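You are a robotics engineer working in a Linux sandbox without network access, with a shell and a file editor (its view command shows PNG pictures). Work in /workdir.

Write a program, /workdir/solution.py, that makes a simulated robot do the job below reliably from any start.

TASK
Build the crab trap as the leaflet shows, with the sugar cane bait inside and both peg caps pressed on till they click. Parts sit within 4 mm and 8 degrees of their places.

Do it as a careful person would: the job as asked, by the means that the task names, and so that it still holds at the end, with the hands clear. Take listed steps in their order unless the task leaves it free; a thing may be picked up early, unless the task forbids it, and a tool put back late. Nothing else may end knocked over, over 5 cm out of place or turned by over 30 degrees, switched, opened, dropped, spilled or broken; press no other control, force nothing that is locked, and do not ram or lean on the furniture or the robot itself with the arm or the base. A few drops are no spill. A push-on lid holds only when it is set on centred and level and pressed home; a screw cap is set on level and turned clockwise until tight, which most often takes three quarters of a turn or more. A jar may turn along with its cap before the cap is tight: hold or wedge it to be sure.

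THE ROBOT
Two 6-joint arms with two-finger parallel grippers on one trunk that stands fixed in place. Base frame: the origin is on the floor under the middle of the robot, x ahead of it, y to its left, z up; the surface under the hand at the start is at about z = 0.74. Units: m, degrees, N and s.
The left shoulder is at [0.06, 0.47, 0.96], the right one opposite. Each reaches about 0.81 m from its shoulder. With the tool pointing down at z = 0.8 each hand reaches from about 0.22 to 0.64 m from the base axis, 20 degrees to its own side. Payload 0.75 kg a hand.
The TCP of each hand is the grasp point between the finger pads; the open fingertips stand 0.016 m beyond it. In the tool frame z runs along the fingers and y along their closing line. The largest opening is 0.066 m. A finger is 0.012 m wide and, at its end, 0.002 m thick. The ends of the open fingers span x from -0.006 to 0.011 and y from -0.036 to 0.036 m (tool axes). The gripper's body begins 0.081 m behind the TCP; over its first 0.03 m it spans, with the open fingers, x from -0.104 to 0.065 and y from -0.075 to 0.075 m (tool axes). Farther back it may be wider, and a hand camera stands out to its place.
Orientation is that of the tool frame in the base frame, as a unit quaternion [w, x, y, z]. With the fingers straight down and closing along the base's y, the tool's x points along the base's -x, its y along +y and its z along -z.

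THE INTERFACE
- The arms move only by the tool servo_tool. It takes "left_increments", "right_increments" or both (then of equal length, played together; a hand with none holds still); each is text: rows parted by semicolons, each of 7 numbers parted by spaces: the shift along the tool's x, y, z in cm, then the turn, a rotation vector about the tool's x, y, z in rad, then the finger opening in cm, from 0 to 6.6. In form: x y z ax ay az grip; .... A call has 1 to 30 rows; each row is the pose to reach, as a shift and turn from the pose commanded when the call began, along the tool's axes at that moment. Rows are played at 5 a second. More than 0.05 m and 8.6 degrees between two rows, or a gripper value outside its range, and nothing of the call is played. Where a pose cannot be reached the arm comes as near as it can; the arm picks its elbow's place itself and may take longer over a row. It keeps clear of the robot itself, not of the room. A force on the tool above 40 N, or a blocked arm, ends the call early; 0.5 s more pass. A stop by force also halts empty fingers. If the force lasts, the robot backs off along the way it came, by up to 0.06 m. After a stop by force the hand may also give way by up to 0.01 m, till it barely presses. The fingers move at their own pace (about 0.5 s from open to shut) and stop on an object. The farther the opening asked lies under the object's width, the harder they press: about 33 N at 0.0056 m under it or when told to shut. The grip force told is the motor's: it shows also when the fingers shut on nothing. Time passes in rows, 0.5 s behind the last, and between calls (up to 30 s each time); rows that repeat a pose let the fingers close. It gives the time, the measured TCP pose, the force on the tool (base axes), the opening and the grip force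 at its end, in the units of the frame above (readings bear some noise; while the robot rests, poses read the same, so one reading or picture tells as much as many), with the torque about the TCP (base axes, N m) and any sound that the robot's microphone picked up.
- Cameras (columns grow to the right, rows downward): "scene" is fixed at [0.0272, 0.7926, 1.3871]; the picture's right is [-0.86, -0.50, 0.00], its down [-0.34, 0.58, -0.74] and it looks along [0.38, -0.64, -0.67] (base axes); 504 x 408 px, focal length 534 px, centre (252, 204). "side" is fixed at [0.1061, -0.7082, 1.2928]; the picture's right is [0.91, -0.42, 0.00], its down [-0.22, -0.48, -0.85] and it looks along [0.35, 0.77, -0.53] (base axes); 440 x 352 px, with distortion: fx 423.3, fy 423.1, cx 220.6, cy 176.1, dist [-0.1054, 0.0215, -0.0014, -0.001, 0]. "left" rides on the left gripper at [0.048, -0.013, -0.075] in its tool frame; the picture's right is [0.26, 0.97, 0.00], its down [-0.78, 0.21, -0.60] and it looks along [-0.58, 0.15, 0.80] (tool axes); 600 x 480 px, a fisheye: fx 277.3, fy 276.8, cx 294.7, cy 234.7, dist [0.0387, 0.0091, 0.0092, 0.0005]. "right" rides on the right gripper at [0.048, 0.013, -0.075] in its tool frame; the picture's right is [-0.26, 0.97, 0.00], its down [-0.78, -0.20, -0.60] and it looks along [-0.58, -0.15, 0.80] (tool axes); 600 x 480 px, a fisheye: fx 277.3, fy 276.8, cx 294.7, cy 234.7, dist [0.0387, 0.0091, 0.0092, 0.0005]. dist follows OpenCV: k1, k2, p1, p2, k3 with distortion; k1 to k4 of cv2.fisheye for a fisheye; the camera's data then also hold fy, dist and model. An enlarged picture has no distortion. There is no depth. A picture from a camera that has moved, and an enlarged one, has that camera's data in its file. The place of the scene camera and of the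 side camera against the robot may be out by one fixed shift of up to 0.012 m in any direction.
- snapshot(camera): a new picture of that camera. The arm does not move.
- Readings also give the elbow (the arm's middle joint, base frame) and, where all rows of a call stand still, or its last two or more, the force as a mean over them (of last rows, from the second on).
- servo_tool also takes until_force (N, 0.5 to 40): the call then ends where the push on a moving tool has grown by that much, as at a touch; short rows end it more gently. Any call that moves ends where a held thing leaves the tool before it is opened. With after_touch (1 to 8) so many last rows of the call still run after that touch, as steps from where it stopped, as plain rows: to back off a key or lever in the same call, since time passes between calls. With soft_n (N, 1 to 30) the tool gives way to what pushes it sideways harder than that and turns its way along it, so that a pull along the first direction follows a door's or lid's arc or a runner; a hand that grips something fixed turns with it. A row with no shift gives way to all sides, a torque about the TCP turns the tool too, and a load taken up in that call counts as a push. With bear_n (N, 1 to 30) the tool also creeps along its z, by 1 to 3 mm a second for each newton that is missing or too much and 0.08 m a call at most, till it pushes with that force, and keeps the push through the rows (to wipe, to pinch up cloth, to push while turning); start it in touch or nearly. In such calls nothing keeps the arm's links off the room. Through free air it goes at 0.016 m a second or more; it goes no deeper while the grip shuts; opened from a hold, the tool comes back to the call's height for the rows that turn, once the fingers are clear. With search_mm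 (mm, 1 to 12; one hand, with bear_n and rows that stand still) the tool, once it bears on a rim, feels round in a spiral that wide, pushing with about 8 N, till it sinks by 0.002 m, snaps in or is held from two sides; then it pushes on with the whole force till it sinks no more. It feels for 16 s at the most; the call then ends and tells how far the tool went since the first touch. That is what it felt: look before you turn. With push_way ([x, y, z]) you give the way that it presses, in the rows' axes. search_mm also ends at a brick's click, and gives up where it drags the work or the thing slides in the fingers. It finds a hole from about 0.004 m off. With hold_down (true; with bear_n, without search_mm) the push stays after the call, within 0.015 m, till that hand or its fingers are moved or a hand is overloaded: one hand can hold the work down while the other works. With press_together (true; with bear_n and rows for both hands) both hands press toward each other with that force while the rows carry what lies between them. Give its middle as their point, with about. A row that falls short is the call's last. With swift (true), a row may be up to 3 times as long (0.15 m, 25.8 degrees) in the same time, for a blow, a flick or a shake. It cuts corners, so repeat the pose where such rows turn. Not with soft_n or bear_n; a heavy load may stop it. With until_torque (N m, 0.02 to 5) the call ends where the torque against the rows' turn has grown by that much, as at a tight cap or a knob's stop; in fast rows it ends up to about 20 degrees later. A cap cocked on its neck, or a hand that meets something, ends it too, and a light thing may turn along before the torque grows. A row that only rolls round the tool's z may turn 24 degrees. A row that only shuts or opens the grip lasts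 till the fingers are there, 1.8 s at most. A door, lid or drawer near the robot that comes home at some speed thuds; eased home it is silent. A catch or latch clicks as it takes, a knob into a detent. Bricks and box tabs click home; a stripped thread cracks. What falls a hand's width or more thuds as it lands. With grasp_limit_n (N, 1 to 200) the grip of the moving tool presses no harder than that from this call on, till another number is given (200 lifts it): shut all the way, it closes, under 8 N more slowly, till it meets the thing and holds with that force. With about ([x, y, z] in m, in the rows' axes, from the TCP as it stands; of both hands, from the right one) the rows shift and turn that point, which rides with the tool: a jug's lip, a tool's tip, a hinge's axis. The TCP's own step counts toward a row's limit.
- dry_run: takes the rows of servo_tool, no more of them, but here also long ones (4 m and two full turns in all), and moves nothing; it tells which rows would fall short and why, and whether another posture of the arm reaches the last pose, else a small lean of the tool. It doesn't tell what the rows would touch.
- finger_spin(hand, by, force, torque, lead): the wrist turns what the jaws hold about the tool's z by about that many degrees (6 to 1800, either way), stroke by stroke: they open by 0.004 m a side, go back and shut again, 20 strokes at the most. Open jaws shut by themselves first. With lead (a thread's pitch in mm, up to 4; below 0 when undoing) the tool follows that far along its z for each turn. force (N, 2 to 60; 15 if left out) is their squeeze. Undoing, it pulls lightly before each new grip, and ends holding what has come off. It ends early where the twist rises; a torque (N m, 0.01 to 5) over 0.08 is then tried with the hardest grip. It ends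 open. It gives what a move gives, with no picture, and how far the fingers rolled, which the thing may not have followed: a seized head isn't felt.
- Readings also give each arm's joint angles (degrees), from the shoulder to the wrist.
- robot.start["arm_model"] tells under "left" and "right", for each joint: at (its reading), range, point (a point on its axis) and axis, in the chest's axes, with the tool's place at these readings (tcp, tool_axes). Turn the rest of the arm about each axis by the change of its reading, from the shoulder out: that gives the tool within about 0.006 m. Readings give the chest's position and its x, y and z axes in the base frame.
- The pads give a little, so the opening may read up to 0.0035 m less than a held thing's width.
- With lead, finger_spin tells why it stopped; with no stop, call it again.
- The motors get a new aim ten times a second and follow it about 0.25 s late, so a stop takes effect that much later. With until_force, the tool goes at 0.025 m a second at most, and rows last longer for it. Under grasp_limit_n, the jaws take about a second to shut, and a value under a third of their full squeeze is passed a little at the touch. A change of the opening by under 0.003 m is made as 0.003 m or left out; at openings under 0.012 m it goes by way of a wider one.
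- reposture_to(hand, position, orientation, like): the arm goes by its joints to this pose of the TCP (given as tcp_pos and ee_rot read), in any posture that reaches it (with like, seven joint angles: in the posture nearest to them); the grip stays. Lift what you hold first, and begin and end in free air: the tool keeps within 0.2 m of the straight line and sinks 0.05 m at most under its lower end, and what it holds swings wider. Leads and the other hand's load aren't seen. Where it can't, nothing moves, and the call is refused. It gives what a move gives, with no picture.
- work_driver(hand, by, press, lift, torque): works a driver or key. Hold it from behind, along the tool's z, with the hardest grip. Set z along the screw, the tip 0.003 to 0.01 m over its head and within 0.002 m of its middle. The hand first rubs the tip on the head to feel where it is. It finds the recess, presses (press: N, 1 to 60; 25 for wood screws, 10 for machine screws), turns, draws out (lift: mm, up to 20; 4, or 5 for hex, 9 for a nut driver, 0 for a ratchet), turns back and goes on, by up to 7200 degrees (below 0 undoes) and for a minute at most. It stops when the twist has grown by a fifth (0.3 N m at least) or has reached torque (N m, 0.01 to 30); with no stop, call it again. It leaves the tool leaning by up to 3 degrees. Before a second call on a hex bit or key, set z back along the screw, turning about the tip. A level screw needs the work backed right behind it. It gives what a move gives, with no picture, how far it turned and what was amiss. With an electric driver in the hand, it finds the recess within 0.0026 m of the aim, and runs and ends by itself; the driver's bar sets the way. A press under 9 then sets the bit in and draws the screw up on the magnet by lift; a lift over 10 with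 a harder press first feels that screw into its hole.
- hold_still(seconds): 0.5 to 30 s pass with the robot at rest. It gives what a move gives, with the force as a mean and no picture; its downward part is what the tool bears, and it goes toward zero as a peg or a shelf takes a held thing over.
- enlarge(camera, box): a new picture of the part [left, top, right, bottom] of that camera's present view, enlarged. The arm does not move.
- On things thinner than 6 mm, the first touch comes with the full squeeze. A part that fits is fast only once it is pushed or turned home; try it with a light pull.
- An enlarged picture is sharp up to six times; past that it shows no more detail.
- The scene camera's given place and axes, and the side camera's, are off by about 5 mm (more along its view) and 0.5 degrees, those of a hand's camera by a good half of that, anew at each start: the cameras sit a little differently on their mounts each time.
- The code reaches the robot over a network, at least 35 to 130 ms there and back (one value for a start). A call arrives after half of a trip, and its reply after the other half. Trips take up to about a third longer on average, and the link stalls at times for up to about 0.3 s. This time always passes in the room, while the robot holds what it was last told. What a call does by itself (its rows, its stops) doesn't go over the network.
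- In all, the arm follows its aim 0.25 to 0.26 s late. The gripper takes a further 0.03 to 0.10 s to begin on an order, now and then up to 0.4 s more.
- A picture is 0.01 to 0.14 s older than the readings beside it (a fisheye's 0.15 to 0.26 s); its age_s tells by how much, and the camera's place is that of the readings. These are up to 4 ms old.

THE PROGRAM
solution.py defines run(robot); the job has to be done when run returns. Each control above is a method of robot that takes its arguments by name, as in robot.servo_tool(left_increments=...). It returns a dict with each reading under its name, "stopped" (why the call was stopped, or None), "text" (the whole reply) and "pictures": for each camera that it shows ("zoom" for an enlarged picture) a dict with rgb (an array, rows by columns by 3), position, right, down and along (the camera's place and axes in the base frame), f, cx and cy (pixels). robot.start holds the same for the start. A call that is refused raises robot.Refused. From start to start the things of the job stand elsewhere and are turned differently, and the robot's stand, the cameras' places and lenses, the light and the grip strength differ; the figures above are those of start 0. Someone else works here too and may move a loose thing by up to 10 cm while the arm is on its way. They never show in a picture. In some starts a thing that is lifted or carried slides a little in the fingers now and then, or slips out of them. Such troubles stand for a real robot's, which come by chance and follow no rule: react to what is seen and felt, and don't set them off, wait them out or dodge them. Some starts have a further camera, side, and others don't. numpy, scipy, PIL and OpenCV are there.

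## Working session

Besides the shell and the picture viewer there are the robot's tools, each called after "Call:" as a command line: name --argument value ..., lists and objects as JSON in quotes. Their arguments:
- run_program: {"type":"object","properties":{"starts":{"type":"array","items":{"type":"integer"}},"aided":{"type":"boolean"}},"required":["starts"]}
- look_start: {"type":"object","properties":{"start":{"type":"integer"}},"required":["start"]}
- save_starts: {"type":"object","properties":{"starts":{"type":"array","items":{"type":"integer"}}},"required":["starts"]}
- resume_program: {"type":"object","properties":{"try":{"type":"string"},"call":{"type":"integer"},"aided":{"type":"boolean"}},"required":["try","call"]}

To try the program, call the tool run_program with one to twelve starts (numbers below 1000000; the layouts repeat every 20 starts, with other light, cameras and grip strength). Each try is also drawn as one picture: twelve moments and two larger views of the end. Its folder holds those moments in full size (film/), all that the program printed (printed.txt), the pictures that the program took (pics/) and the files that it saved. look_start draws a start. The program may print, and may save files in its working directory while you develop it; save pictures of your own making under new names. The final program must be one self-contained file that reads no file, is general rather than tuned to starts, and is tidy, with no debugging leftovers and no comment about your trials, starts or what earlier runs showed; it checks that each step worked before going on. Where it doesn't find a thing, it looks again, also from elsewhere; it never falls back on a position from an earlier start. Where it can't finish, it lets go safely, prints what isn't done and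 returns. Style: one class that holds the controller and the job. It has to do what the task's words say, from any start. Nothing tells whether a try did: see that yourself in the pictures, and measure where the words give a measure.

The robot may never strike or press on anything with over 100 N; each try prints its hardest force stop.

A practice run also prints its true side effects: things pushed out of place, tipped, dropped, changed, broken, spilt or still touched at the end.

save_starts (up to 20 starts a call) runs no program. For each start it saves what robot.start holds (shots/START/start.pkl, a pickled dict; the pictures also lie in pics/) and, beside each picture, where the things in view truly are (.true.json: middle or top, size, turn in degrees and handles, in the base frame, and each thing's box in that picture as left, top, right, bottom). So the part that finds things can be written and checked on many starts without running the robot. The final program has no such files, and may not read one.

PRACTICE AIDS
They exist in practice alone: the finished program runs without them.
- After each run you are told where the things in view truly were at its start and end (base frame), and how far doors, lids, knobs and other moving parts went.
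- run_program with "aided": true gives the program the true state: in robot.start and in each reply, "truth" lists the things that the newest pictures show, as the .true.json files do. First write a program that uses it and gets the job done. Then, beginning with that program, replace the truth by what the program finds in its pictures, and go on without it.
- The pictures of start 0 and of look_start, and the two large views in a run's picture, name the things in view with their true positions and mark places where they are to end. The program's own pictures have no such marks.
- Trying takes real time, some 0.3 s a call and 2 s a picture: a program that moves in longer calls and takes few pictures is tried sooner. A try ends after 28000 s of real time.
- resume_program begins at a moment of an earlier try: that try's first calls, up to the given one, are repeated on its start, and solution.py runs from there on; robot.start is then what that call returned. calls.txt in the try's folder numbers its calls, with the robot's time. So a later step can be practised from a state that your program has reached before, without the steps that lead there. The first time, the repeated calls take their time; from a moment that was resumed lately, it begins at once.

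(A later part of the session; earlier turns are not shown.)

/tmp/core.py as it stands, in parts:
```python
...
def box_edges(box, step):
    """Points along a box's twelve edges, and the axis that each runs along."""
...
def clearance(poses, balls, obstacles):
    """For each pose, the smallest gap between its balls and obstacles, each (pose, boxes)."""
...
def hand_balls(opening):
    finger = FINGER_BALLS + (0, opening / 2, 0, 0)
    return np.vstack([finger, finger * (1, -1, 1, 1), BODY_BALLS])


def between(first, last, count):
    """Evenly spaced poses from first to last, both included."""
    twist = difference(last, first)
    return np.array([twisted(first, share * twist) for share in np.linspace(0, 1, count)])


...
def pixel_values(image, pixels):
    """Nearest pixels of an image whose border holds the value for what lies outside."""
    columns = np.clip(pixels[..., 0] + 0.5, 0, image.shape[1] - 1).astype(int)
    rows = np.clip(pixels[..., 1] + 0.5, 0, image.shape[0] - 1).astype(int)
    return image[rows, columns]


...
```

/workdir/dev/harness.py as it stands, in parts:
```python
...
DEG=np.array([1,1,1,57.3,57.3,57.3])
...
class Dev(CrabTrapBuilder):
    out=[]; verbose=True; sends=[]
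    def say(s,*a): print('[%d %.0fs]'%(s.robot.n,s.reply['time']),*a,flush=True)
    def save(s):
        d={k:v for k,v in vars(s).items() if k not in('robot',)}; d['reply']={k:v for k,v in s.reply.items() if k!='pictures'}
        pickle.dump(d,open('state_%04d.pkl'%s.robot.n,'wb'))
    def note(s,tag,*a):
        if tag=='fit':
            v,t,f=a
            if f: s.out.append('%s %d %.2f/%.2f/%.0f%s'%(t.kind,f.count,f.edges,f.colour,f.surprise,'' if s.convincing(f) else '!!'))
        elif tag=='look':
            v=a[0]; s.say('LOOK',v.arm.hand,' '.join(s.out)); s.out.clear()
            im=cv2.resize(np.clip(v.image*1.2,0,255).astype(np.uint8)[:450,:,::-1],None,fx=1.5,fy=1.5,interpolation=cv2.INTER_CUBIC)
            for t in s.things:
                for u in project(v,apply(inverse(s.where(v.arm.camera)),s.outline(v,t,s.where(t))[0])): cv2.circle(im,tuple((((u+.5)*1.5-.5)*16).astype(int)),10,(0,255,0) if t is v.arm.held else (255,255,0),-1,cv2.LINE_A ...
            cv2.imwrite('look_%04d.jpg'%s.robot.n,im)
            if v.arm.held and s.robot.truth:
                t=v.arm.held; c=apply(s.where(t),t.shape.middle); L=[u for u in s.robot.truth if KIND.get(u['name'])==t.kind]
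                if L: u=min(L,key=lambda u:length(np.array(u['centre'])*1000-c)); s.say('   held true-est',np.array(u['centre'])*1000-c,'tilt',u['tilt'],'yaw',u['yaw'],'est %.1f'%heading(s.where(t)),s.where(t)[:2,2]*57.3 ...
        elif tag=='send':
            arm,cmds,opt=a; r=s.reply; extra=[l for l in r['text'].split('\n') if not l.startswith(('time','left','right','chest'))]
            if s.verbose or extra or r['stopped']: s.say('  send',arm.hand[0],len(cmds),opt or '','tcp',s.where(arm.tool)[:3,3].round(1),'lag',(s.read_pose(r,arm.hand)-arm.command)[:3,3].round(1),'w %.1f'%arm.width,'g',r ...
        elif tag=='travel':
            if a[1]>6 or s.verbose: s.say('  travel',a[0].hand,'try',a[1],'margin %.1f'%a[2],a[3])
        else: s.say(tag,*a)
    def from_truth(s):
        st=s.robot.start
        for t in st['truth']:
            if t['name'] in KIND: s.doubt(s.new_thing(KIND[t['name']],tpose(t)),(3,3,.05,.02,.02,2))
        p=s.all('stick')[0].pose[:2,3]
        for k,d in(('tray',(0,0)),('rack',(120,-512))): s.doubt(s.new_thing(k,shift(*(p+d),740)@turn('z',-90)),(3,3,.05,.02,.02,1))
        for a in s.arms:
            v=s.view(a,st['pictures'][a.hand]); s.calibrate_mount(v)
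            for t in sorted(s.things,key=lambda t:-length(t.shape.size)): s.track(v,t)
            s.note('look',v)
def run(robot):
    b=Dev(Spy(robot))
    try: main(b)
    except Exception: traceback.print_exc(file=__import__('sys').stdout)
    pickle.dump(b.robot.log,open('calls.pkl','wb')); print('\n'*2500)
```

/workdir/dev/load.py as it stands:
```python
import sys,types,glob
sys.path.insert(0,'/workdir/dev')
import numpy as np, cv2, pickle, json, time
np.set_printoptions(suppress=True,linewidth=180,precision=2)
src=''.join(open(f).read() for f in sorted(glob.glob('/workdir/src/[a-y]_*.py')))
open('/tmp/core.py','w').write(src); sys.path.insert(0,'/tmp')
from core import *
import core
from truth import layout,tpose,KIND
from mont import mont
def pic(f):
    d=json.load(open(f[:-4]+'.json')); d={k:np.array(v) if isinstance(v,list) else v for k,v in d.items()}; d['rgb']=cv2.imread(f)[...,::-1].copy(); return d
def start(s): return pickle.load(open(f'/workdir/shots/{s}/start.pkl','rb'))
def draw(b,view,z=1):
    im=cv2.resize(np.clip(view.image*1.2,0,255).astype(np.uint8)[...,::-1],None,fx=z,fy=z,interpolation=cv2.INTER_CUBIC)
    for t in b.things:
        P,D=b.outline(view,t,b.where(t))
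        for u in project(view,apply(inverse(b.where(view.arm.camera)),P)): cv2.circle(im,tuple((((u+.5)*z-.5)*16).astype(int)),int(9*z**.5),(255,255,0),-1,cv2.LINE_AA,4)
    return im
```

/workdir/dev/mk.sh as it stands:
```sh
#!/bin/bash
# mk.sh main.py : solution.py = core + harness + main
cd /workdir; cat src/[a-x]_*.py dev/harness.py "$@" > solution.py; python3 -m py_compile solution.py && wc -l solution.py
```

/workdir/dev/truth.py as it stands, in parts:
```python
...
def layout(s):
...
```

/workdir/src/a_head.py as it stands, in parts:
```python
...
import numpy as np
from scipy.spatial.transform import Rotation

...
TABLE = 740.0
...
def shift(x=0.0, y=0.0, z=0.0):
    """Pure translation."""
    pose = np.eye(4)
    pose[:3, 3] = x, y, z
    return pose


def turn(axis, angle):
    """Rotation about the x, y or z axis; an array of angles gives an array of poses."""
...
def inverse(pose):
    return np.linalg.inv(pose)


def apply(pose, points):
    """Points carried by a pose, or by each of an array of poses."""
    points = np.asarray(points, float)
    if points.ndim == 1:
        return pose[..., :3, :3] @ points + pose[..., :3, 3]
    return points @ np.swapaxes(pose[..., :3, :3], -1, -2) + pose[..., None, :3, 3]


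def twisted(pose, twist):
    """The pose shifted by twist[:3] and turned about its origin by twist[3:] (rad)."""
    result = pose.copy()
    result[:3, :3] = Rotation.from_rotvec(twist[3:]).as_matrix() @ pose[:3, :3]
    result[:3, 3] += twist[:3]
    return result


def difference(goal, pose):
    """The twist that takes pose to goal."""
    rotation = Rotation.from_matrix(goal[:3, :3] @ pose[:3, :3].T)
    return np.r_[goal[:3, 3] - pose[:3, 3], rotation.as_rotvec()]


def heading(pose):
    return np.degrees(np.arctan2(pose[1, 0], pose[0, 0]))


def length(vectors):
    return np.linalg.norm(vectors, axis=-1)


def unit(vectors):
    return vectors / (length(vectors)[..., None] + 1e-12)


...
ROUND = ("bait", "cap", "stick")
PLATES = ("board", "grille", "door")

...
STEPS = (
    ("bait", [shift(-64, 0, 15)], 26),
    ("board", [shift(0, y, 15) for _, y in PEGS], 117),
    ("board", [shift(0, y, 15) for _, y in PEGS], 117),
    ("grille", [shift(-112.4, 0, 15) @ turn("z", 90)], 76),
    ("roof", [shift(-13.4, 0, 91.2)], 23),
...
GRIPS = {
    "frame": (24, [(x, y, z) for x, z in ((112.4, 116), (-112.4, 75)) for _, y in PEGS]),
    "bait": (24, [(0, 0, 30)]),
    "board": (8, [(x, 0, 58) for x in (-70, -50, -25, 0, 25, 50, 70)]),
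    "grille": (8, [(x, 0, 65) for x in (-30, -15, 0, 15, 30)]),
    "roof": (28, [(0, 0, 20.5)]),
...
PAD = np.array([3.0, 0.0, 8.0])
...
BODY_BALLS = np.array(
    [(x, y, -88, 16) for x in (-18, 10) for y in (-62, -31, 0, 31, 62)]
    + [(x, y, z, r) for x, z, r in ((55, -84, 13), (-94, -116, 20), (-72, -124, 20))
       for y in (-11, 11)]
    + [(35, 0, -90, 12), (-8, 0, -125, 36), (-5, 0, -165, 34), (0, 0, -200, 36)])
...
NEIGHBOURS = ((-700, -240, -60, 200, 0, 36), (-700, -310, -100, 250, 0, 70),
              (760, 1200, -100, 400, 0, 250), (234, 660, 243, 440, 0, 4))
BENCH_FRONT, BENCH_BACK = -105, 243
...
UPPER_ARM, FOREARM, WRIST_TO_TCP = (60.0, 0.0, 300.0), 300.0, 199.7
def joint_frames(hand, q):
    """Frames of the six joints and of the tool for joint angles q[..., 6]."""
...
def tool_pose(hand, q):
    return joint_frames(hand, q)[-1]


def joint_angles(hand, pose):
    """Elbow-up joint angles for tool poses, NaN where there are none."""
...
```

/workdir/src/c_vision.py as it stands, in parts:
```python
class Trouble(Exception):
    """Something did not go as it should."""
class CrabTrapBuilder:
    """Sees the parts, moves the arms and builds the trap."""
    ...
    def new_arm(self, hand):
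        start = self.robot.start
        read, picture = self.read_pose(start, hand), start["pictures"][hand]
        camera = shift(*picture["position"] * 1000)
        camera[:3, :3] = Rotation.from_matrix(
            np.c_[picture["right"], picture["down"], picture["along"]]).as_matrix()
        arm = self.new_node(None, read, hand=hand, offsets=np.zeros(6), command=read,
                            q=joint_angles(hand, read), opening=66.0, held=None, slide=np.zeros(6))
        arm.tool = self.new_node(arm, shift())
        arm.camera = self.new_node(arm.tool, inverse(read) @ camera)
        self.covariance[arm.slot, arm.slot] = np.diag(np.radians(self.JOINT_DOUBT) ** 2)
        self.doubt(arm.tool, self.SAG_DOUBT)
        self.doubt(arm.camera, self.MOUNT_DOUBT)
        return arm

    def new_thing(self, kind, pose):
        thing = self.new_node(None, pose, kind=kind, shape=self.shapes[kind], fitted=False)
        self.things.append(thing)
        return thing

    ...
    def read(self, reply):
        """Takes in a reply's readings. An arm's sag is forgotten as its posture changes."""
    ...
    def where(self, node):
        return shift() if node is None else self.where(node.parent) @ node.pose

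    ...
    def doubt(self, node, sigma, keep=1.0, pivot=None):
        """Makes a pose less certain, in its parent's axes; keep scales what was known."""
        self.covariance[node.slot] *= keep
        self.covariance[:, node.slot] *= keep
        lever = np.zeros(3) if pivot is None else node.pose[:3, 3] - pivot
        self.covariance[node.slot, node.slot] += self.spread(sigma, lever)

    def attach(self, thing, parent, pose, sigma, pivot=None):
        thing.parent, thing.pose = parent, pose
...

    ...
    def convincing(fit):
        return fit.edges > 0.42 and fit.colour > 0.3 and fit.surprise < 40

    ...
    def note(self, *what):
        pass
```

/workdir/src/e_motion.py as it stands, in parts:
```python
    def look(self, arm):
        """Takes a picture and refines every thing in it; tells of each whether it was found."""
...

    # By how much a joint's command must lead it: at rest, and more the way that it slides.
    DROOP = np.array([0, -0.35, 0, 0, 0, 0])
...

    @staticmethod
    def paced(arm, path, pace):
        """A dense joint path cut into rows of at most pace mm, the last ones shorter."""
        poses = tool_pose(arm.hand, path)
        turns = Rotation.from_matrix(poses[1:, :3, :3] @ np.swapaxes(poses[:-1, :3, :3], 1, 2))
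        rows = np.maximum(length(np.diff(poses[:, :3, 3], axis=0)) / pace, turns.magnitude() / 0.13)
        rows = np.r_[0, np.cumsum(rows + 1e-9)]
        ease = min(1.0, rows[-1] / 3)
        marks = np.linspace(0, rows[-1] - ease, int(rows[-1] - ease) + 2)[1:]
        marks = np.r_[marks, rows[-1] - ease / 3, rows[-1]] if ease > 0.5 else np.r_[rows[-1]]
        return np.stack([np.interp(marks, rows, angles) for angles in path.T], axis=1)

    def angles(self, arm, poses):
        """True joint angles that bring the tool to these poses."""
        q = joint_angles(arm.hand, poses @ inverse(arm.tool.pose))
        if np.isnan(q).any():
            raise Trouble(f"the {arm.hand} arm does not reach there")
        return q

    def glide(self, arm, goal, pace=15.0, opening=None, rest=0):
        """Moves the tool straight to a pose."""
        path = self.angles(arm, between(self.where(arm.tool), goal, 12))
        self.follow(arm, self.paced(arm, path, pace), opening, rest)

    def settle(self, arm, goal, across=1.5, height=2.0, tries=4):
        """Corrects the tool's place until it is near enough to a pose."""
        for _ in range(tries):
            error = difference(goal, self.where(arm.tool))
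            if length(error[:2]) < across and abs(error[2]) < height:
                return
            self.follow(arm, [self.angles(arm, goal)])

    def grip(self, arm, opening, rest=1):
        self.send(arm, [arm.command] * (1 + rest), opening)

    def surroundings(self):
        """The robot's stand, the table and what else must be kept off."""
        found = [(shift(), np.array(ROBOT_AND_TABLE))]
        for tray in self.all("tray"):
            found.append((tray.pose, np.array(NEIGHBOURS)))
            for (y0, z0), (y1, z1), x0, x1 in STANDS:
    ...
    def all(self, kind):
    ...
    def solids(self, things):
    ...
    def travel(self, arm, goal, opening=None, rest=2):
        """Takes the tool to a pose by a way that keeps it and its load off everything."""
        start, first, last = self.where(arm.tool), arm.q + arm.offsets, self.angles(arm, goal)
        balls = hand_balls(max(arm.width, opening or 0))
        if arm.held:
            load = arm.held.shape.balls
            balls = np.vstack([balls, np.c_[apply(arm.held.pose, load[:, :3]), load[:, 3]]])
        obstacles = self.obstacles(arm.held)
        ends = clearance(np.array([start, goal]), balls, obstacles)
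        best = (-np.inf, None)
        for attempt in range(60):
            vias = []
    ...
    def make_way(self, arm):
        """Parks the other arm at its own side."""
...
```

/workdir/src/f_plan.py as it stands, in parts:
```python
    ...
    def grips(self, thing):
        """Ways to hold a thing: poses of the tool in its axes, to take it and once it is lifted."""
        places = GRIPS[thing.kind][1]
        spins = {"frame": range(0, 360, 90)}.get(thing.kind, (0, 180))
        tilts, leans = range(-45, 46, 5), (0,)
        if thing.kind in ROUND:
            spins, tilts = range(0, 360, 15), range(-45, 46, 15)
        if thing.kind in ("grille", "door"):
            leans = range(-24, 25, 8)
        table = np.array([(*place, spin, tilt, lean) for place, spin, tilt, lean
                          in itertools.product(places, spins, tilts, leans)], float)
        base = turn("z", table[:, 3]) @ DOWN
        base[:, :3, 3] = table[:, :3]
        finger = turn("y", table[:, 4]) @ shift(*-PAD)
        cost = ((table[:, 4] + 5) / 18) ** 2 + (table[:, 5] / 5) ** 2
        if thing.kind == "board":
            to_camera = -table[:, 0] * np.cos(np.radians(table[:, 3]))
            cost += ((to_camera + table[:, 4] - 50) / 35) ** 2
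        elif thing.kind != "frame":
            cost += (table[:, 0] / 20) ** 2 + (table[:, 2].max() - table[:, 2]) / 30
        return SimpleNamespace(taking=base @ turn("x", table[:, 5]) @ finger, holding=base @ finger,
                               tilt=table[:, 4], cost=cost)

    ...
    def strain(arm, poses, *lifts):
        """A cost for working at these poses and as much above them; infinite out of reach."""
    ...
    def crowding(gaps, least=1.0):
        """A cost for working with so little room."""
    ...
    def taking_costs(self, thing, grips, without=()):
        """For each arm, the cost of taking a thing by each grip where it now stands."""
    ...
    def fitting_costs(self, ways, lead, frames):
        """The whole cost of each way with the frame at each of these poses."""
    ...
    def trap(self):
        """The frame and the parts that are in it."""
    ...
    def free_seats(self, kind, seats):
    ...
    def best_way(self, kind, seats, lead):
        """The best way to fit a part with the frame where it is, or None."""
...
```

```bash
cd /workdir && python3 - <<'E'
s=open('src/e_motion.py').read()
a=s.index("    # By how much a joint's command"); b=s.index("    @staticmethod\n    def paced")
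s=s[:a]+'''    @staticmethod
    def commanded(arm, q):
        """The pose to command for these true joint angles, given the joints' sag and friction."""
        frames = joint_frames(arm.hand, q)
        elbow, hand = (apply(inverse(frames[0]), point)[0]
                       for point in (frames[2][:3, 3], apply(frames[5], (0, 0, 80))))
        sag = np.array([0, 0.00195 * hand + 0.0012 * elbow, 0.00195 * (hand - elbow), 0, 0, 0])
        friction = (0.29, 0.22, 0.2, 0.14, 0.15, 0.3) + 0.42 * abs(sag)
        return tool_pose(arm.hand, q - arm.offsets - sag + friction * arm.slide)

    def anchor(self, arm):
        """Holds the tool where it is, in free air, by a command whose pose is known."""
        if not arm.anchored:
            arm.command = self.commanded(arm, arm.q + arm.offsets)
            rotation = np.roll(Rotation.from_matrix(arm.command[:3, :3]).as_quat(), 1)
            self.read(self.robot.reposture_to(
                hand=arm.hand, position=(arm.command[:3, 3] / 1000).tolist(),
                orientation=rotation.tolist()))
            arm.anchored = True

    def send(self, arm, commands, opening=None, **options):
        """Plays commanded poses, at most 30, and gives the reply."""
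        arm.opening = arm.opening if opening is None else float(np.clip(opening, 0, 66))
        rows = []
        for step in inverse(arm.command) @ np.array(commands):
            row = np.r_[difference(step, shift()) * (0.1, 0.1, 0.1, 1, 1, 1), arm.opening / 10]
            rows.append(" ".join(f"{value:.5f}" for value in row))
        reply = self.robot.servo_tool(**{arm.hand + "_increments": "; ".join(rows)}, **options)
        self.read(reply)
        arm.command = commands[-1]
        self.note("send", arm, commands, options)
        if reply["stopped"] or options:
            arm.command, arm.anchored = tool_pose(arm.hand, arm.q), False
        return reply

    def follow(self, arm, path, opening=None, rest=0):
        """Leads the joints along true joint angles, a row each, against their friction."""
        commands, last = [arm.command], arm.q + arm.offsets
        for q in path:
            push = np.clip((q - last) / 0.12, -1, 1)
            arm.slide, last = push + (1 - abs(push)) * 0.7 * arm.slide, q
            goal = self.commanded(arm, q)
            step = difference(goal, commands[-1])
            parts = int(max(length(step[:3]) / 48, length(step[3:]) / 0.146)) + 1
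            commands += list(between(commands[-1], goal, parts + 1)[1:])
        commands = commands[1:] + commands[-1:] * rest
        for first in range(0, len(commands), 30):
            stopped = self.send(arm, commands[first:first + 30], opening)["stopped"]
            if stopped:
                raise Trouble(f"the {arm.hand} arm was stopped: {stopped}")

'''+s[b:]
s=s.replace('''        """Takes the tool to a pose by a way that keeps it and its load off everything."""
''','''        """Takes the tool to a pose by a way that keeps it and its load off everything."""
        self.anchor(arm)
''')
open('src/e_motion.py','w').write(s)
s=open('src/c_vision.py').read()
s=s.replace('''                            q=joint_angles(hand, read), opening=66.0, held=None, slide=np.zeros(6))''','''                            anchored=False, q=joint_angles(hand, read), opening=66.0, held=None,
                            slide=np.zeros(6))''')
open('src/c_vision.py','w').write(s)
E
cat > src/g_frame.py <<'E'

    # ---- Sliding the frame within reach ----

    def bench_gaps(self, things):
        """A function that tells how far points are from these things and the bench's limits."""
        tray, cell, corner = self.all("tray")[0].pose, 2.0, np.array([-500.0, -200.0])
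        free = np.zeros((250, 700), np.uint8)
        rows = (np.array([BENCH_FRONT - 25, BENCH_BACK]) - corner[1]) / cell
        free[int(rows[0]):int(rows[1]), 1:-1] = 1
        for pose, boxes in self.solids(things) + [(tray, np.array(NEIGHBOURS))]:
            for box in boxes:
                points = apply(inverse(tray) @ pose, list(itertools.product(*box.reshape(3, 2))))
                hull = cv2.convexHull(np.int32(np.round((points[:, :2] - corner) / cell)))
                cv2.fillConvexPoly(free, hull, 0)
        distance = cv2.distanceTransform(free, cv2.DIST_L2, 5) * cell
        return lambda points: pixel_values(
            distance, (apply(inverse(tray), points)[..., :2] - corner) / cell)

    def outlook(self, steps, frames):
        """For each step, what it would cost with the frame at each of these poses."""
        frame = self.all("frame")[0]
        built = [(inverse(frame.pose) @ pose, boxes) for pose, boxes in self.solids(self.trap())]
        used, filled, costs = self.trap(), [], []
        for kind, seats, lead in steps:
            seat = next(seat for seat in self.free_seats(kind, seats)
                        if not any(seat is other for other in filled))
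            ways = self.ways(kind, [seat], built, used)
            ways = [way for arm in self.arms for way in self.varied(w for w in ways if w.arm is arm)]
            if ways:
                table = self.fitting_costs(ways, lead, frames)
                tools = frames @ np.array([way.tool for way in ways])[table.argmin(1)]
                room = clearance(tools, BODY_BALLS, self.surroundings())
                costs.append(table.min(1) + np.minimum(self.crowding(room, 6.0), 6))
                used.append(ways[0].thing)
            else:
                costs.append(np.zeros(len(frames)))
            filled.append(seat)
            built.append((seat, self.shapes[kind].bounds))
        return np.array(costs)

    @staticmethod
    def varied(ways):
        """The cheapest of each group of ways that bring the wrist to about the same place."""
        groups = {}
        for way in ways:
            wrist = np.round(apply(way.tool, (0, 0, -WRIST_TO_TCP)) / 25)
            groups.setdefault((*wrist, round(heading(way.tool) / 60)), way)
        return list(groups.values())[:90]

    def frame_routes(self, steps):
        """Routes to better places for the frame, the most promising first."""
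        frame = self.all("frame")[0]
        x, y, yaw = np.meshgrid(*[np.arange(-18, 19) * 12.0] * 2, np.arange(45) * 8.0, indexing="ij")
        poses = turn("z", heading(frame.pose) + yaw.ravel())
        poses[:, :3, 3] = frame.pose[:3, 3] + np.c_[x.ravel(), y.ravel(), np.zeros(x.size)]
        start = np.ravel_multi_index((18, 18, 0), x.shape)
        loose = [thing for thing in self.things if thing is not frame and not thing.fitted]
        small = [thing for thing in loose if thing.kind in SMALL]
        gaps = self.bench_gaps([thing for thing in loose if thing.kind not in SMALL])
        rim = box_edges((-125, 125, -60, 60, 0, 0), 18.0)[0]
        rim = np.unique(rim, axis=0)
        room = np.concatenate([gaps(apply(some, rim)).min(1) for some in np.array_split(poses, 30)])
        free = room >= min(9, room[start])
        toll = 1 + 4 * np.exp(-room / 10)
        for thing in small:
            toll += 12 * (self.frame_gap(poses, thing) < 14)
        index = np.arange(x.size).reshape(x.shape)
        links = []
        for step in itertools.product((-1, 0, 1), repeat=3):
            first, second = index.ravel(), np.roll(index, step, (0, 1, 2)).ravel()
            usable = free[first] & free[second] & (length(poses[first, :3, 3] - poses[second, :3, 3]) < 20)
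            links.append(np.c_[first, second, (toll[first] + toll[second]) / 2 * length(step)][usable])
        first, second, weight = np.vstack(links).T
        graph = csr_matrix((weight, (first.astype(int), second.astype(int))), (x.size,) * 2)
        effort, before = dijkstra(graph, indices=start, return_predecessors=True)
        goals = np.flatnonzero(np.isfinite(effort) & (room > 14) & (np.indices(x.shape).sum(0).ravel() % 3 == 0))
        costs = self.outlook(steps, poses[goals])
        total = costs[0] + np.minimum(costs[1:], 14).sum(0) + 0.08 * effort[goals]
        for goal in goals[np.argsort(total)[:min(25, np.isfinite(total).sum())]]:
            route = [goal]
            while route[-1] != start:
                route.append(before[route[-1]])
            yield poses[route[::-1]]

    def frame_gap(self, poses, thing):
        """How far a small thing stands from the frame at each of these poses."""
        middle = apply(inverse(poses), apply(self.where(thing), thing.shape.middle))
        radius = length((self.where(thing)[:2, :3] * thing.shape.size).ravel()) / 2
        return length(np.maximum(abs(middle[:, :2]) - (125, 60), 0)) - radius

    def best_drag(self, route):
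        """The arm and grip that take the frame farthest along a route, and how many poses far."""
        frame = self.all("frame")[0]
        grips = self.grips(frame)
        best = (np.inf, None)
        obstacles = self.obstacles(*self.trap())
        for arm, costs in zip(self.arms, self.taking_costs(frame, grips)):
            for index in np.argsort(costs)[:min(60, np.isfinite(costs).sum())]:
                tools = route @ grips.taking[index]
                along = self.strain(arm, tools, 0, 28)
                along += self.crowding(clearance(tools, hand_balls(42), obstacles), 8.0)
                spin = joint_angles(arm.hand, tools)[:, 5]
                count = np.argmin(np.r_[np.isfinite(along) & (abs(np.diff(spin, prepend=spin[0])) < 90), False])
                if count > 1:
                    cost = costs[index] + 0.3 * along[:count].max() + (count < len(route)) * 8 - 2 * count
                    if cost < best[0]:
                        best = (cost, (arm, grips.taking[index], count))
        return best[1]

    def drag(self, arm, grip, route):
        """Takes the frame by a post and slides it along a route."""
        frame = self.all("frame")[0]
        self.close_on(arm, frame, grip)
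        hold = inverse(frame.pose) @ self.where(arm.tool)
        path = self.angles(arm, route @ hold)
        path[1:-1] = (path[:-2] + path[1:-1] + path[2:]) / 3
        self.follow(arm, self.paced(arm, path, 7.0))
        for _ in range(2):
            lag = difference(route[-1] @ hold, self.where(arm.tool)) * (1, 1, 0, 0, 0, 1)
            if length(lag[:2]) > 4:
                self.follow(arm, [self.angles(arm, twisted(route[-1] @ hold, 0.8 * lag))])
        self.let_go(arm, frame)
        self.attach(frame, None, level(self.where(arm.tool) @ inverse(hold), TABLE), (4, 4, 0.05, 0.02, 0.02, 2.5))
        self.withdraw(arm, 50)
        self.confirm(arm, frame)

    def slide_frame(self, steps):
        """Slides the frame to where the next step, and as many as may be, can be done."""
        frame = self.all("frame")[0]
        start = frame.pose
        for route in self.frame_routes(steps):
            frame.pose = route[-1]
            way = self.best_way(*steps[0])
            frame.pose = start
            if way and (len(route) == 1 or self.best_drag(route)):
                break
        else:
            raise Trouble("there is no place for the frame within reach")
        self.note("route", len(route), route[-1][:2, 3], heading(route[-1]))
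        for thing in self.things:
            if thing.kind in SMALL and not thing.fitted and self.frame_gap(route, thing)[1:].min(initial=99) < 8:
                self.set_aside(thing, route)
        while len(route) > 1:
            route[0] = frame.pose
            choice = self.best_drag(route)
            if choice is None:
                raise Trouble("no hand can slide the frame on")
            arm, grip, count = choice
            self.drag(arm, grip, route[:count])
            route = route[count - 1:]
E
cat > src/h_hand.py <<'E'

    # ---- Handling ----

    def confirm(self, arm, thing):
        """Looks, and makes sure that the thing is where it is thought to be."""
        if not self.look(arm)(thing):
            raise Trouble(f"the {thing.kind} is not where it was")

    def close_on(self, arm, thing, grip):
        """Brings the open fingers round a thing and shuts them on it."""
        width = GRIPS[thing.kind][0]
        self.make_way(arm)
        self.travel(arm, shift(z=self.headroom(arm, self.where(thing) @ grip, 55)) @ self.where(thing) @ grip, width + 26)
        self.confirm(arm, thing)
        self.glide(arm, self.where(thing) @ grip, 10, width + 18)
        self.confirm(arm, thing)
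        self.settle(arm, self.where(thing) @ grip)
        self.grip(arm, 0, 3)
        if abs(arm.width - width) > 3:
            raise Trouble(f"the fingers did not shut on the {thing.kind}")

    def headroom(self, arm, pose, wanted):
        """How far, up to the wanted height, the tool can rise straight from a pose."""
        lifts = np.linspace(wanted, 10, 10)
        q = joint_angles(arm.hand, np.array([shift(z=lift) @ pose for lift in lifts]))
        return lifts[np.argmax(np.r_[q[:-1, 2] > 22, True])]

    def withdraw(self, arm, height):
        """Lifts the tool straight up."""
        pose = self.where(arm.tool)
        self.glide(arm, shift(z=self.headroom(arm, pose, height)) @ pose, 10, rest=2)

    def take(self, way):
        """Picks a part up and finds how it sits in the fingers."""
        arm, thing = way.arm, way.thing
        self.close_on(arm, thing, way.grip)
        error = difference(self.where(arm.tool) @ inverse(way.grip), self.where(thing))
        found = inverse(way.grip) @ inverse(self.where(thing)) @ self.where(arm.tool)
        twist = difference(inverse(shift(*-PAD) @ found @ shift(*PAD)), shift()) * (1, 0, 1, 0, 1, 0)
        self.note("took", twist)
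        pose = twisted(shift(*PAD), twist) @ shift(*-PAD) @ inverse(way.hold)
        arm.held = thing
        self.attach(thing, arm.tool, pose, (0.7, 0.15, 0.7, 0.4, 0.5, 0.3), PAD)
        self.withdraw(arm, 36)

    def let_go(self, arm, thing):
        """Takes the load off the tool and opens the fingers."""
        arm.slide = np.zeros(6)
        self.follow(arm, [arm.q + arm.offsets])
        self.grip(arm, GRIPS[thing.kind][0] + 12, 2)
        arm.held = None

    # ---- Fitting ----

    def placement(self, way):
        """The held part's pose against the frame."""
        return inverse(self.all("frame")[0].pose) @ self.where(way.thing)

    def above(self, way, point):
        """How high a point of the held part, given in the frame's axes as seated, is above its seat."""
        return apply(self.placement(way) @ inverse(way.seat), point)[2] - point[2]

    def aim(self, way, height):
        """The tool's pose that holds the part on its way in, at this height above its seat."""
        aside = np.interp(height, (60, 70, 99, 108), (0, 1.5, 1.5, -2.5)) if way.thing.kind == "board" else 0
        return self.all("frame")[0].pose @ shift(aside, 0, height) @ way.seat @ inverse(way.thing.pose)

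    def swayed(self, way, height, point, sway, pivot=None):
        """That pose with a point of the part swung aside by the wrist alone."""
        frame, tool = self.all("frame")[0].pose @ shift(z=height), self.aim(way, height)
        wrist = apply(tool, (0, 0, -WRIST_TO_TCP))
        lever, sway = apply(frame, point) - wrist, frame[:3, :2] @ sway
        axis = unit(np.cross(lever, sway) if pivot is None else apply(frame, pivot) - wrist)
        angle = sway @ sway / (np.cross(axis, lever) @ sway + 1e-9)
        return twisted(shift(*wrist), np.r_[0, 0, 0, axis * angle]) @ shift(*-wrist) @ tool

    def rub(self, way, rim, point, sways, pivot=None):
        """Lowers the part past a rim, lightly and from side to side; tells whether the hand sank."""
        height = min(self.above(way, point), rim + 3)
        for sway in sways:
            now = self.above(way, point)
            if now < rim - 5:
                return True
            height = max(height - 1.2, now - 3.5)
            self.follow(way.arm, [self.angles(way.arm, self.swayed(way, height, point, sway, pivot))])
            self.note("rub", way, point, height - rim, rim, sway)
        return False
E
python3 - <<'E'
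s=open('/workdir/src/a_head.py').read()
s=s.replace("from scipy.spatial.transform","from scipy.sparse import csr_matrix\nfrom scipy.sparse.csgraph import dijkstra\nfrom scipy.spatial.transform")
s=s.replace('''def length(vectors):''','''def level(pose, height):
    """The pose stood upright at this height."""
    return shift(*pose[:2, 3], height) @ turn("z", heading(pose))


def length(vectors):''')
s=s.replace('PLATES = (','SMALL = ("bait", "cap", "rest")\nPLATES = (')
s=s.replace("for x in (-70, -50, -25, 0, 25, 50, 70)","for x in (-62, -45, -25, 0, 25, 45, 62)")
open('/workdir/src/a_head.py','w').write(s)
s=open('/workdir/src/f_plan.py').read()
s=s.replace("((to_camera + table[:, 4] - 50) / 35)","((to_camera + table[:, 4] - 58) / 35)")
open('/workdir/src/f_plan.py','w').write(s)
E
cat > dev/t_plan.py <<'E'
from load import *
class R:
    def __init__(s,st): s.start=st
def world(s):
    b=CrabTrapBuilder(R(start(s)))
    for k,T,t in layout(s):
        if t and t['tilt']>45: T=shift(*T[:2,3],740)
        b.new_thing(k,T)
    return b
if __name__=='__main__':
  for s in map(int,sys.argv[1:]):
    b=world(s); fr=b.all('frame')[0]; out=[]; t0=time.time()
    def drag(arm,grip,route): out.append('DRAG(%s %d->%s %.0f)'%(arm.hand[0],len(route),route[-1][:2,3].round(),heading(route[-1]))); fr.pose=route[-1].copy()
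    def aside(t,route): out.append('ASIDE '+t.kind)
    b.drag=drag; b.set_aside=aside
    for i,(kind,seats,lead) in enumerate(STEPS):
        w=b.best_way(kind,seats,lead)
        if w is None or w.cost>12:
            try: b.slide_frame(STEPS[i:])
            except Trouble as e: out.append(str(e))
            w=b.best_way(kind,seats,lead)
        if w is None: out.append(kind+' NONE'); break
        out.append('%s %s%.1f'%(kind[:3],w.arm.hand[0],w.cost)+('AB'[int(w.tool[0,0]<0)] if kind=='board' else '')); t=w.thing; t.parent=fr; t.pose=t.seat=w.seat; t.fitted=True
    print(s,'%.0fs'%(time.time()-t0),' '.join(out),flush=True)
E
cd dev; (python3 t_plan.py 0 1 2 3 4 5 6 7 8 9 > /tmp/a.txt 2>&1 &  python3 t_plan.py 10 11 12 13 14 15 16 17 18 19 > /tmp/b.txt 2>&1; wait); cat /tmp/a.txt /tmp/b.txt
```

```text
0 3s bai l1.1 boa r1.5B boa r2.1B gri r0.9 roo l2.5 cap l2.9 cap l3.5 DRAG(l 11->[330.  40.] -61) doo r3.5 res l0.8 lev l1.5 sti l2.3
1 3s bai l1.4 boa r1.7B DRAG(l 19->[362.   8.] -22) boa r2.0A gri r0.8 roo l1.5 cap l2.9 cap l3.1 doo r4.7 res l0.7 lev l1.6 sti l2.3
2 5s bai l1.9 boa r6.2A ASIDE cap DRAG(l 16->[393. -14.] -94) boa r1.5A DRAG(l 26->[453.  22.] -14) gri r5.8 roo l1.7 cap l2.9 cap l3.6 doo r10.0 res l1.5 lev l3.9 sti l2.7
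3 5s bai l1.2 boa r1.7A boa l8.5B DRAG(r 19->[233. -69.] -89) gri r0.9 roo l1.5 cap l2.9 cap l3.5 doo r3.6 res l1.9 there is no place for the frame within reach lever NONE
4 3s bai l1.0 boa l3.5B DRAG(r 21->[240. -53.] -91) boa r1.6A gri r1.0 roo l1.5 cap l3.4 cap l4.0 doo r3.6 res l3.7 lev l1.7 sti l2.3
5 3s bai l0.9 boa r1.5A DRAG(l 7->[339. -24.] -68) boa r1.6A gri r1.8 roo l1.4 cap l2.9 cap l3.0 doo r3.6 res l0.7 lev l1.5 sti l2.3
6 7s bai l1.0 DRAG(l 23->[341.  12.] -95) boa r0.9A boa r1.7A DRAG(l 24->[365. 132.] 97) gri r7.1 roo l1.6 cap l3.0 cap l3.7 DRAG(l 23->[341.  84.] -95) doo r3.8 res l0.7 lev l1.7 sti l2.3
7 4s bai l0.9 boa r1.1A boa r3.6A DRAG(l 8->[339. -21.] -64) gri r1.8 roo l1.5 cap l3.2 cap l3.0 doo r3.6 DRAG(r 6->[351.  -9.] -104) res r1.5 lev l1.6 sti l2.6
8 3s bai l1.0 boa l6.4B DRAG(l 29->[330. -58.] -92) boa r1.6A gri r7.5 roo l1.7 cap l3.2 cap l3.7 doo r3.7 res l1.3 lev l2.7 sti l2.6
9 6s bai l1.9 ASIDE cap DRAG(l 8->[358.  50.] 161) boa r1.3A DRAG(l 23->[358.  50.] -31) boa r2.0A gri r1.7 roo l1.5 cap l2.9 cap r3.4 doo r4.8 res l2.9 lev l1.6 sti l2.3
10 4s bai l1.7 boa r1.7A boa r2.1A gri r0.8 roo l3.7 cap l3.5 cap l4.3 ASIDE rest DRAG(r 6->[317. -34.] -30) doo r3.6 DRAG(r 4->[317. -34.] -6) res l3.2 lev l1.6 sti l2.9
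11 3s bai l1.7 boa r1.5B boa r2.1B gri r1.0 roo l1.9 cap l2.9 cap l4.4 DRAG(r 19->[327.  37.] -56) doo r3.6 res l0.7 lev l1.5 sti l2.3
12 6s bai l1.1 boa r1.7B DRAG(l 9->[298. -13.] -8) boa r2.4B DRAG(r 3->[322.  11.] -16) gri r0.9 roo l1.5 cap l3.6 cap l4.5 doo r4.6 res l0.7 lev l3.1 sti l2.4
13 3s bai l1.5 boa r1.4B boa r2.1B gri r1.1 roo l2.0 cap l3.4 cap l4.4 DRAG(l 14->[298.  28.] -46) doo r3.5 there is no place for the frame within reach rest NONE
14 4s bai l1.1 boa r1.1A boa r3.3A DRAG(l 7->[377.  -6.] -49) gri r1.7 roo l1.4 cap l2.9 cap r5.5 doo r3.8 res l0.7 lev l1.6 sti l2.3
15 5s bai l2.9 DRAG(r 18->[391. -16.] -93) boa r1.0A boa r9.3B DRAG(l 25->[451.  68.] 3) gri r25.4 roo l1.7 cap l2.9 cap l3.1 DRAG(l 12->[415. 116.] -77) doo r5.4 res l1.0 lev l1.7 sti l2.3
16 3s bai r1.5 boa r1.6B boa r2.0B gri r0.9 DRAG(r 7->[414. -22.] -39) roo l1.6 cap l3.5 cap l3.6 doo r4.4 res l1.3 DRAG(r 3->[402. -34.] -23) lev l4.8 sti l2.7
17 3s bai l1.1 boa r2.4A DRAG(r 18->[280. -51.] -93) boa r1.6A gri r2.1 roo l1.5 cap l2.9 cap l3.0 doo r3.6 res l1.4 lev l3.6 sti l2.3
18 4s bai l1.5 ASIDE cap DRAG(l 24->[329. -75.] -89) boa r1.0A boa r1.6A gri r3.0 roo l1.8 cap l2.9 cap l2.9 doo r3.6 res l1.1 lev l3.1 sti l2.6
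19 3s bai l1.2 boa r2.1B boa r6.1B gri r1.7 roo l1.8 cap l3.0 cap l5.5 ASIDE rest DRAG(l 8->[358.  79.] 141) doo r5.9 there is no place for the frame within reach rest NONE
```

```bash
cd /workdir && python3 - <<'E'
s=open('dev/harness.py').read()
s=s.replace("        else: s.say(tag,*a)","""        elif tag=='rub':
            w,p,h,rim,sw=a; d=apply(s.placement(w)@inverse(w.seat),p)-p; s.say('  rub cmd %.1f'%h,np.round(sw,1),'at',(d-(0,0,rim)).round(1),'F',s.reply[w.arm.hand+'_force'])
        elif tag=='took': s.say('took',a[0]*DEG)
        else: s.say(tag,*a)""")
s=s.replace("            if v.arm.held and s.robot.truth:","            s.dumps.append(dict(n=s.robot.n,hand=v.arm.hand,cam=s.where(v.arm.camera),tool=s.where(v.arm.tool),width=v.arm.width,things=[(t.kind,s.where(t),t is v.arm.held) for t in s.things],truth=s.robot.truth))\n            if v.arm.held and s.robot.truth:")
s=s.replace("out=[]; verbose=True; sends=[]","out=[]; verbose=False; dumps=[]")
s=s.replace("pickle.dump(b.robot.log,open('calls.pkl','wb'));","pickle.dump(b.robot.log,open('calls.pkl','wb')); pickle.dump(b.dumps,open('looks.pkl','wb'));")
s=s.replace("if f: s.out.append(","if f and (t.kind in('frame','fingers') or t is v.arm.held or not s.convincing(f) or s.verbose): s.out.append(")
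s=s.replace("s.where(t)[:2,2]*57.3)\n","s.where(t)[:2,2]*57.3,'in hand',difference(shift(*-PAD)@t.pose@inverse(s.hold0)@shift(*PAD),shift())*DEG)\n")
s=s.replace("    def from_truth(s):","""    def attach(s,t,parent,pose,*a):
        if parent is not None and any(parent is m.tool for m in s.arms): s.hold0=pose.copy()
        super().attach(t,parent,pose,*a)
    def from_truth(s):""")
open('dev/harness.py','w').write(s)
s=open('src/c_vision.py').read()
s=s.replace("fit.colour > 0.3","fit.colour > 0.1")
open('src/c_vision.py','w').write(s)
E
cat > dev/m4.py <<'E'
def main(b):
    b.from_truth(); frame=b.all('frame')[0]; b.set_aside=lambda *a:None
    b.slide_frame(STEPS[1:])
    for kind,seats,lead in STEPS[1:3]:
        way=b.best_way(kind,seats,lead); arm,t=way.arm,way.thing
        b.say('WAY',kind,arm.hand,way.cost,way.tool[:3].ravel())
        b.take(way); b.look(arm)
        def off(): return difference(b.placement(way),way.seat)*DEG
        def see(s=1):
            b.doubt(t,np.array((.3,.05,.3,.1,2,.1))*s,pivot=PAD); b.doubt(frame,np.array((1,1,0,0,0,.5))*s); b.look(arm); b.say('off',off())
        b.travel(arm,b.aim(way,lead+22)); see(.2)
        b.robot.enlarge(camera=arm.hand,box=[170,0,370,200])
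        b.glide(arm,b.aim(way,lead+8),4); see(.1)
        b.glide(arm,b.aim(way,lead+3),2)
        y=way.seat[1,3]; near,far=np.array([106.5,y,15]),np.array([-106.5,y,15])
        sways=[np.array([0,3.0*(-1)**k]) for k in range(16)]
        b.say('GATE1',b.rub(way,117,near,sways)); see()
        if b.above(way,near)>115: b.say('FAILED'); return
        b.follow(arm,[b.angles(arm,b.aim(way,h)) for h in np.arange(110,85,-3)]); see(.5)
        b.glide(arm,b.aim(way,76.2+3),2)
        b.say('GATE2',b.rub(way,76.2,far,sways,near)); see()
        if b.above(way,far)>74: b.say('FAILED'); return
        for hs in ([68,64,60,55,50],[44,38,32,26],[20,15,10,6],[4,2,0]):
            b.follow(arm,[b.angles(arm,b.aim(way,h)) for h in hs]); b.say('off',off(),b.reply[arm.hand+'_force'])
        b.let_go(arm,t); t.fitted=True; t.seat=way.seat; b.attach(t,frame,way.seat,(.7,.4,1.5,.5,.5,.2)); b.doubt(frame,(1,1,0,0,0,.5))
        b.withdraw(arm,70); b.look(arm); b.say('off',off())
E
dev/mk.sh dev/m4.py
```

```text
1365 solution.py
```

Call:
run_program --starts '[0,4,7,13]' --aided true

```text
start 0: the program ran to its end; ended at 116 s after 92 calls; force stops 0; side effects: wtrap side2 is still touched; picture: runs/014_start0/film.png
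truly, at the start (base frame, m): trap frame middle [0.402, -0.008, 0.806], turned 19.0 degrees; sugar cane bait middle [0.347, 0.141, 0.76], turned -105.0 degrees; side board middle [0.388, -0.235, 0.785], turned -90.0 degrees; side board middle [0.45, -0.235, 0.785], turned -90.0 degrees; wire grille middle [0.512, -0.177, 0.785], turned 0.0 degrees; trap roof middle [0.49, 0.323, 0.753], turned -90.0 degrees; drop door middle [0.512, -0.293, 0.818], turned 0.0 degrees; lever rest middle [0.258, 0.49, 0.771], turned 63.0 degrees; trap lever middle [0.386, 0.319, 0.764], turned -90.0 degrees; trigger stick middle [0.33, 0.277, 0.807], turned -90.0 degrees; peg cap middle [0.489, 0.124, 0.75], turned 21.0 degrees; peg cap middle [0.307, 0.467, 0.75], turned -88.0 degrees; crab trap leaflet middle [0.669, 0.257, 0.873], turned -90.0 degrees
truly, at the end (base frame, m): trap frame middle [0.354, -0.004, 0.806], turned 4.0 degrees; sugar cane bait middle [0.347, 0.141, 0.76], turned -105.0 degrees; side board middle [0.358, -0.051, 0.793], turned -176.0 degrees; side board middle [0.348, 0.042, 0.867], turned 4.0 degrees; wire grille middle [0.512, -0.177, 0.785], turned 0.0 degrees; trap roof middle [0.49, 0.323, 0.753], turned -90.0 degrees; drop door middle [0.512, -0.293, 0.818], turned 0.0 degrees; lever rest middle [0.258, 0.49, 0.771], turned 63.0 degrees; trap lever middle [0.386, 0.319, 0.764], turned -90.0 degrees; trigger stick middle [0.33, 0.277, 0.807], turned -90.0 degrees; peg cap middle [0.489, 0.124, 0.75], turned 21.0 degrees; peg cap middle [0.307, 0.467, 0.75], turned -88.0 degrees; brass thumb nut middle [0.347, 0.55, 0.757], turned -90.0 degrees; brass thumb nut middle [0.4, 0.55, 0.757], turned -90.0 degrees; brass thumb nut middle [0.453, 0.55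, 0.757], turned -90.0 degrees; cover batten middle [0.422, 0.622, 0.763], turned 0.0 degrees

start 4: the program ran to its end; ended at 121 s after 91 calls; force stops 0; side effects: none; picture: runs/014_start4/film.png
truly, at the start (base frame, m): trap frame middle [0.432, 0.103, 0.806], turned -83.0 degrees; sugar cane bait middle [0.318, 0.135, 0.76], turned 58.0 degrees; side board middle [0.338, -0.185, 0.785], turned -90.0 degrees; side board middle [0.4, -0.185, 0.785], turned -90.0 degrees; wire grille middle [0.462, -0.127, 0.785], turned 0.0 degrees; trap roof middle [0.44, 0.373, 0.753], turned -90.0 degrees; drop door middle [0.462, -0.243, 0.818], turned 0.0 degrees; lever rest middle [0.211, 0.404, 0.771], turned -47.0 degrees; trap lever middle [0.336, 0.369, 0.764], turned -90.0 degrees; trigger stick middle [0.28, 0.327, 0.807], turned -90.0 degrees; peg cap middle [0.243, 0.282, 0.75], turned 7.0 degrees; peg cap middle [0.228, 0.188, 0.75], turned 57.0 degrees; hummingbird feeder leaflet middle [0.621, -0.117, 0.873], turned 90.0 degrees; crab trap leaflet middle [0.619, 0.307, 0.873], turned -90.0 degrees
truly, at the end (base frame, m): trap frame middle [0.306, 0.051, 0.806], turned -180.0 degrees; sugar cane bait middle [0.318, 0.135, 0.76], turned 58.0 degrees; side board middle [0.305, 0.004, 0.793], turned 180.0 degrees; side board middle [0.305, 0.098, 0.793], turned 0.0 degrees; wire grille middle [0.462, -0.127, 0.785], turned 0.0 degrees; trap roof middle [0.44, 0.373, 0.753], turned -90.0 degrees; drop door middle [0.462, -0.243, 0.818], turned 0.0 degrees; lever rest middle [0.211, 0.404, 0.771], turned -47.0 degrees; trap lever middle [0.336, 0.369, 0.764], turned -90.0 degrees; trigger stick middle [0.28, 0.327, 0.807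], turned -90.0 degrees; peg cap middle [0.243, 0.282, 0.75], turned 7.0 degrees; peg cap middle [0.228, 0.188, 0.75], turned 57.0 degrees; brass thumb nut middle [0.297, 0.6, 0.757], turned -90.0 degrees; brass thumb nut middle [0.35, 0.6, 0.757], turned -90.0 degrees; brass thumb nut middle [0.403, 0.6, 0.757], turned -90.0 degrees; cover batten middle [0.372, 0.672, 0.763], turned 0.0 degrees

start 7: the program ran to its end; ended at 84 s after 60 calls; force stops 0; side effects: none; picture: runs/014_start7/film.png
truly, at the start (base frame, m): trap frame middle [0.423, -0.009, 0.806], turned -80.0 degrees; sugar cane bait middle [0.3, 0.006, 0.76], turned -57.0 degrees; side board middle [0.388, -0.285, 0.785], turned -90.0 degrees; side board middle [0.45, -0.285, 0.785], turned -90.0 degrees; wire grille middle [0.512, -0.227, 0.785], turned 0.0 degrees; trap roof middle [0.493, 0.315, 0.753], turned -91.0 degrees; drop door middle [0.512, -0.343, 0.818], turned 0.0 degrees; lever rest middle [0.271, 0.123, 0.771], turned -154.0 degrees; trap lever middle [0.386, 0.269, 0.764], turned -90.0 degrees; trigger stick middle [0.33, 0.227, 0.807], turned -90.0 degrees; peg cap middle [0.27, 0.229, 0.75], turned 74.0 degrees; peg cap middle [0.278, 0.271, 0.75], turned 163.0 degrees; crab trap leaflet middle [0.669, 0.207, 0.873], turned -90.0 degrees; hummingbird feeder leaflet middle [0.671, -0.217, 0.873], turned 90.0 degrees
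truly, at the end (base frame, m): trap frame middle [0.36, -0.011, 0.806], turned -67.0 degrees; sugar cane bait middle [0.278, -0.001, 0.76], turned -44.0 degrees; side board middle [0.317, -0.03, 0.793], turned -67.0 degrees; side board middle [0.45, -0.285, 0.785], turned -90.0 degrees; wire grille middle [0.512, -0.227, 0.785], turned 0.0 degrees; trap roof middle [0.493, 0.315, 0.753], turned -91.0 degrees; drop door middle [0.512, -0.343, 0.818], turned 0.0 degrees; lever rest middle [0.271, 0.123, 0.771], turned -154.0 degrees; trap lever middle [0.386, 0.269, 0.764], turned -90.0 degrees; trigger stick middle [0.33, 0.227, 0.807], turned -90.0 degrees; peg cap middle [0.27, 0.229, 0.75], turned 74.0 degrees; peg cap middle [0.278, 0.271, 0.75], turned 163.0 degrees; hummingbird feeder leaflet middle [0.671, -0.217, 0.873], turned 90.0 degrees; brass thumb nut middle [0.347, 0.5, 0.757], turned -90.0 degrees; brass thumb nut middle [0.4, 0.5, 0.757], turned -90.0 degrees; cover batten middle [0.422, 0.572, 0.763], turned 0.0 degrees

start 13: the program ran to its end; ended at 65 s after 32 calls; force stops 0; side effects: wtrap frame is still touched; picture: runs/014_start13/film.png
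truly, at the start (base frame, m): trap frame middle [0.382, 0.04, 0.806], turned 58.0 degrees; sugar cane bait middle [0.214, 0.408, 0.76], turned 57.0 degrees; side board middle [0.338, -0.235, 0.785], turned -90.0 degrees; side board middle [0.4, -0.235, 0.785], turned -90.0 degrees; wire grille middle [0.462, -0.177, 0.785], turned 0.0 degrees; trap roof middle [0.44, 0.323, 0.753], turned -90.0 degrees; drop door middle [0.462, -0.293, 0.818], turned 0.0 degrees; lever rest middle [0.207, 0.24, 0.771], turned 146.0 degrees; trap lever middle [0.336, 0.319, 0.764], turned -90.0 degrees; trigger stick middle [0.28, 0.277, 0.807], turned -90.0 degrees; peg cap middle [0.229, 0.126, 0.75], turned 161.0 degrees; peg cap middle [0.224, 0.172, 0.75], turned 98.0 degrees; hummingbird feeder leaflet middle [0.621, -0.167, 0.873], turned 90.0 degrees; crab trap leaflet middle [0.619, 0.257, 0.873], turned -90.0 degrees
truly, at the end (base frame, m): trap frame middle [0.248, -0.052, 0.806], turned -97.0 degrees; sugar cane bait middle [0.214, 0.408, 0.76], turned 57.0 degrees; side board middle [0.338, -0.235, 0.785], turned -90.0 degrees; side board middle [0.4, -0.235, 0.785], turned -90.0 degrees; wire grille middle [0.462, -0.177, 0.785], turned 0.0 degrees; trap roof middle [0.44, 0.323, 0.753], turned -90.0 degrees; drop door middle [0.462, -0.293, 0.818], turned 0.0 degrees; lever rest middle [0.207, 0.24, 0.771], turned 146.0 degrees; trap lever middle [0.336, 0.319, 0.764], turned -90.0 degrees; trigger stick middle [0.28, 0.277, 0.807], turned -90.0 degrees; peg cap middle [0.229, 0.126, 0.75], turned 161.0 degrees; peg cap middle [0.224, 0.172, 0.75], turned 98.0 degrees; hummingbird feeder leaflet middle [0.621, -0.167, 0.873], turned 90.0 degrees; brass thumb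 nut middle [0.297, 0.55, 0.757], turned -90.0 degrees; brass thumb nut middle [0.35, 0.55, 0.757], turned -90.0 degrees; brass thumb nut middle [0.403, 0.55, 0.757], turned -90.0 degrees
```

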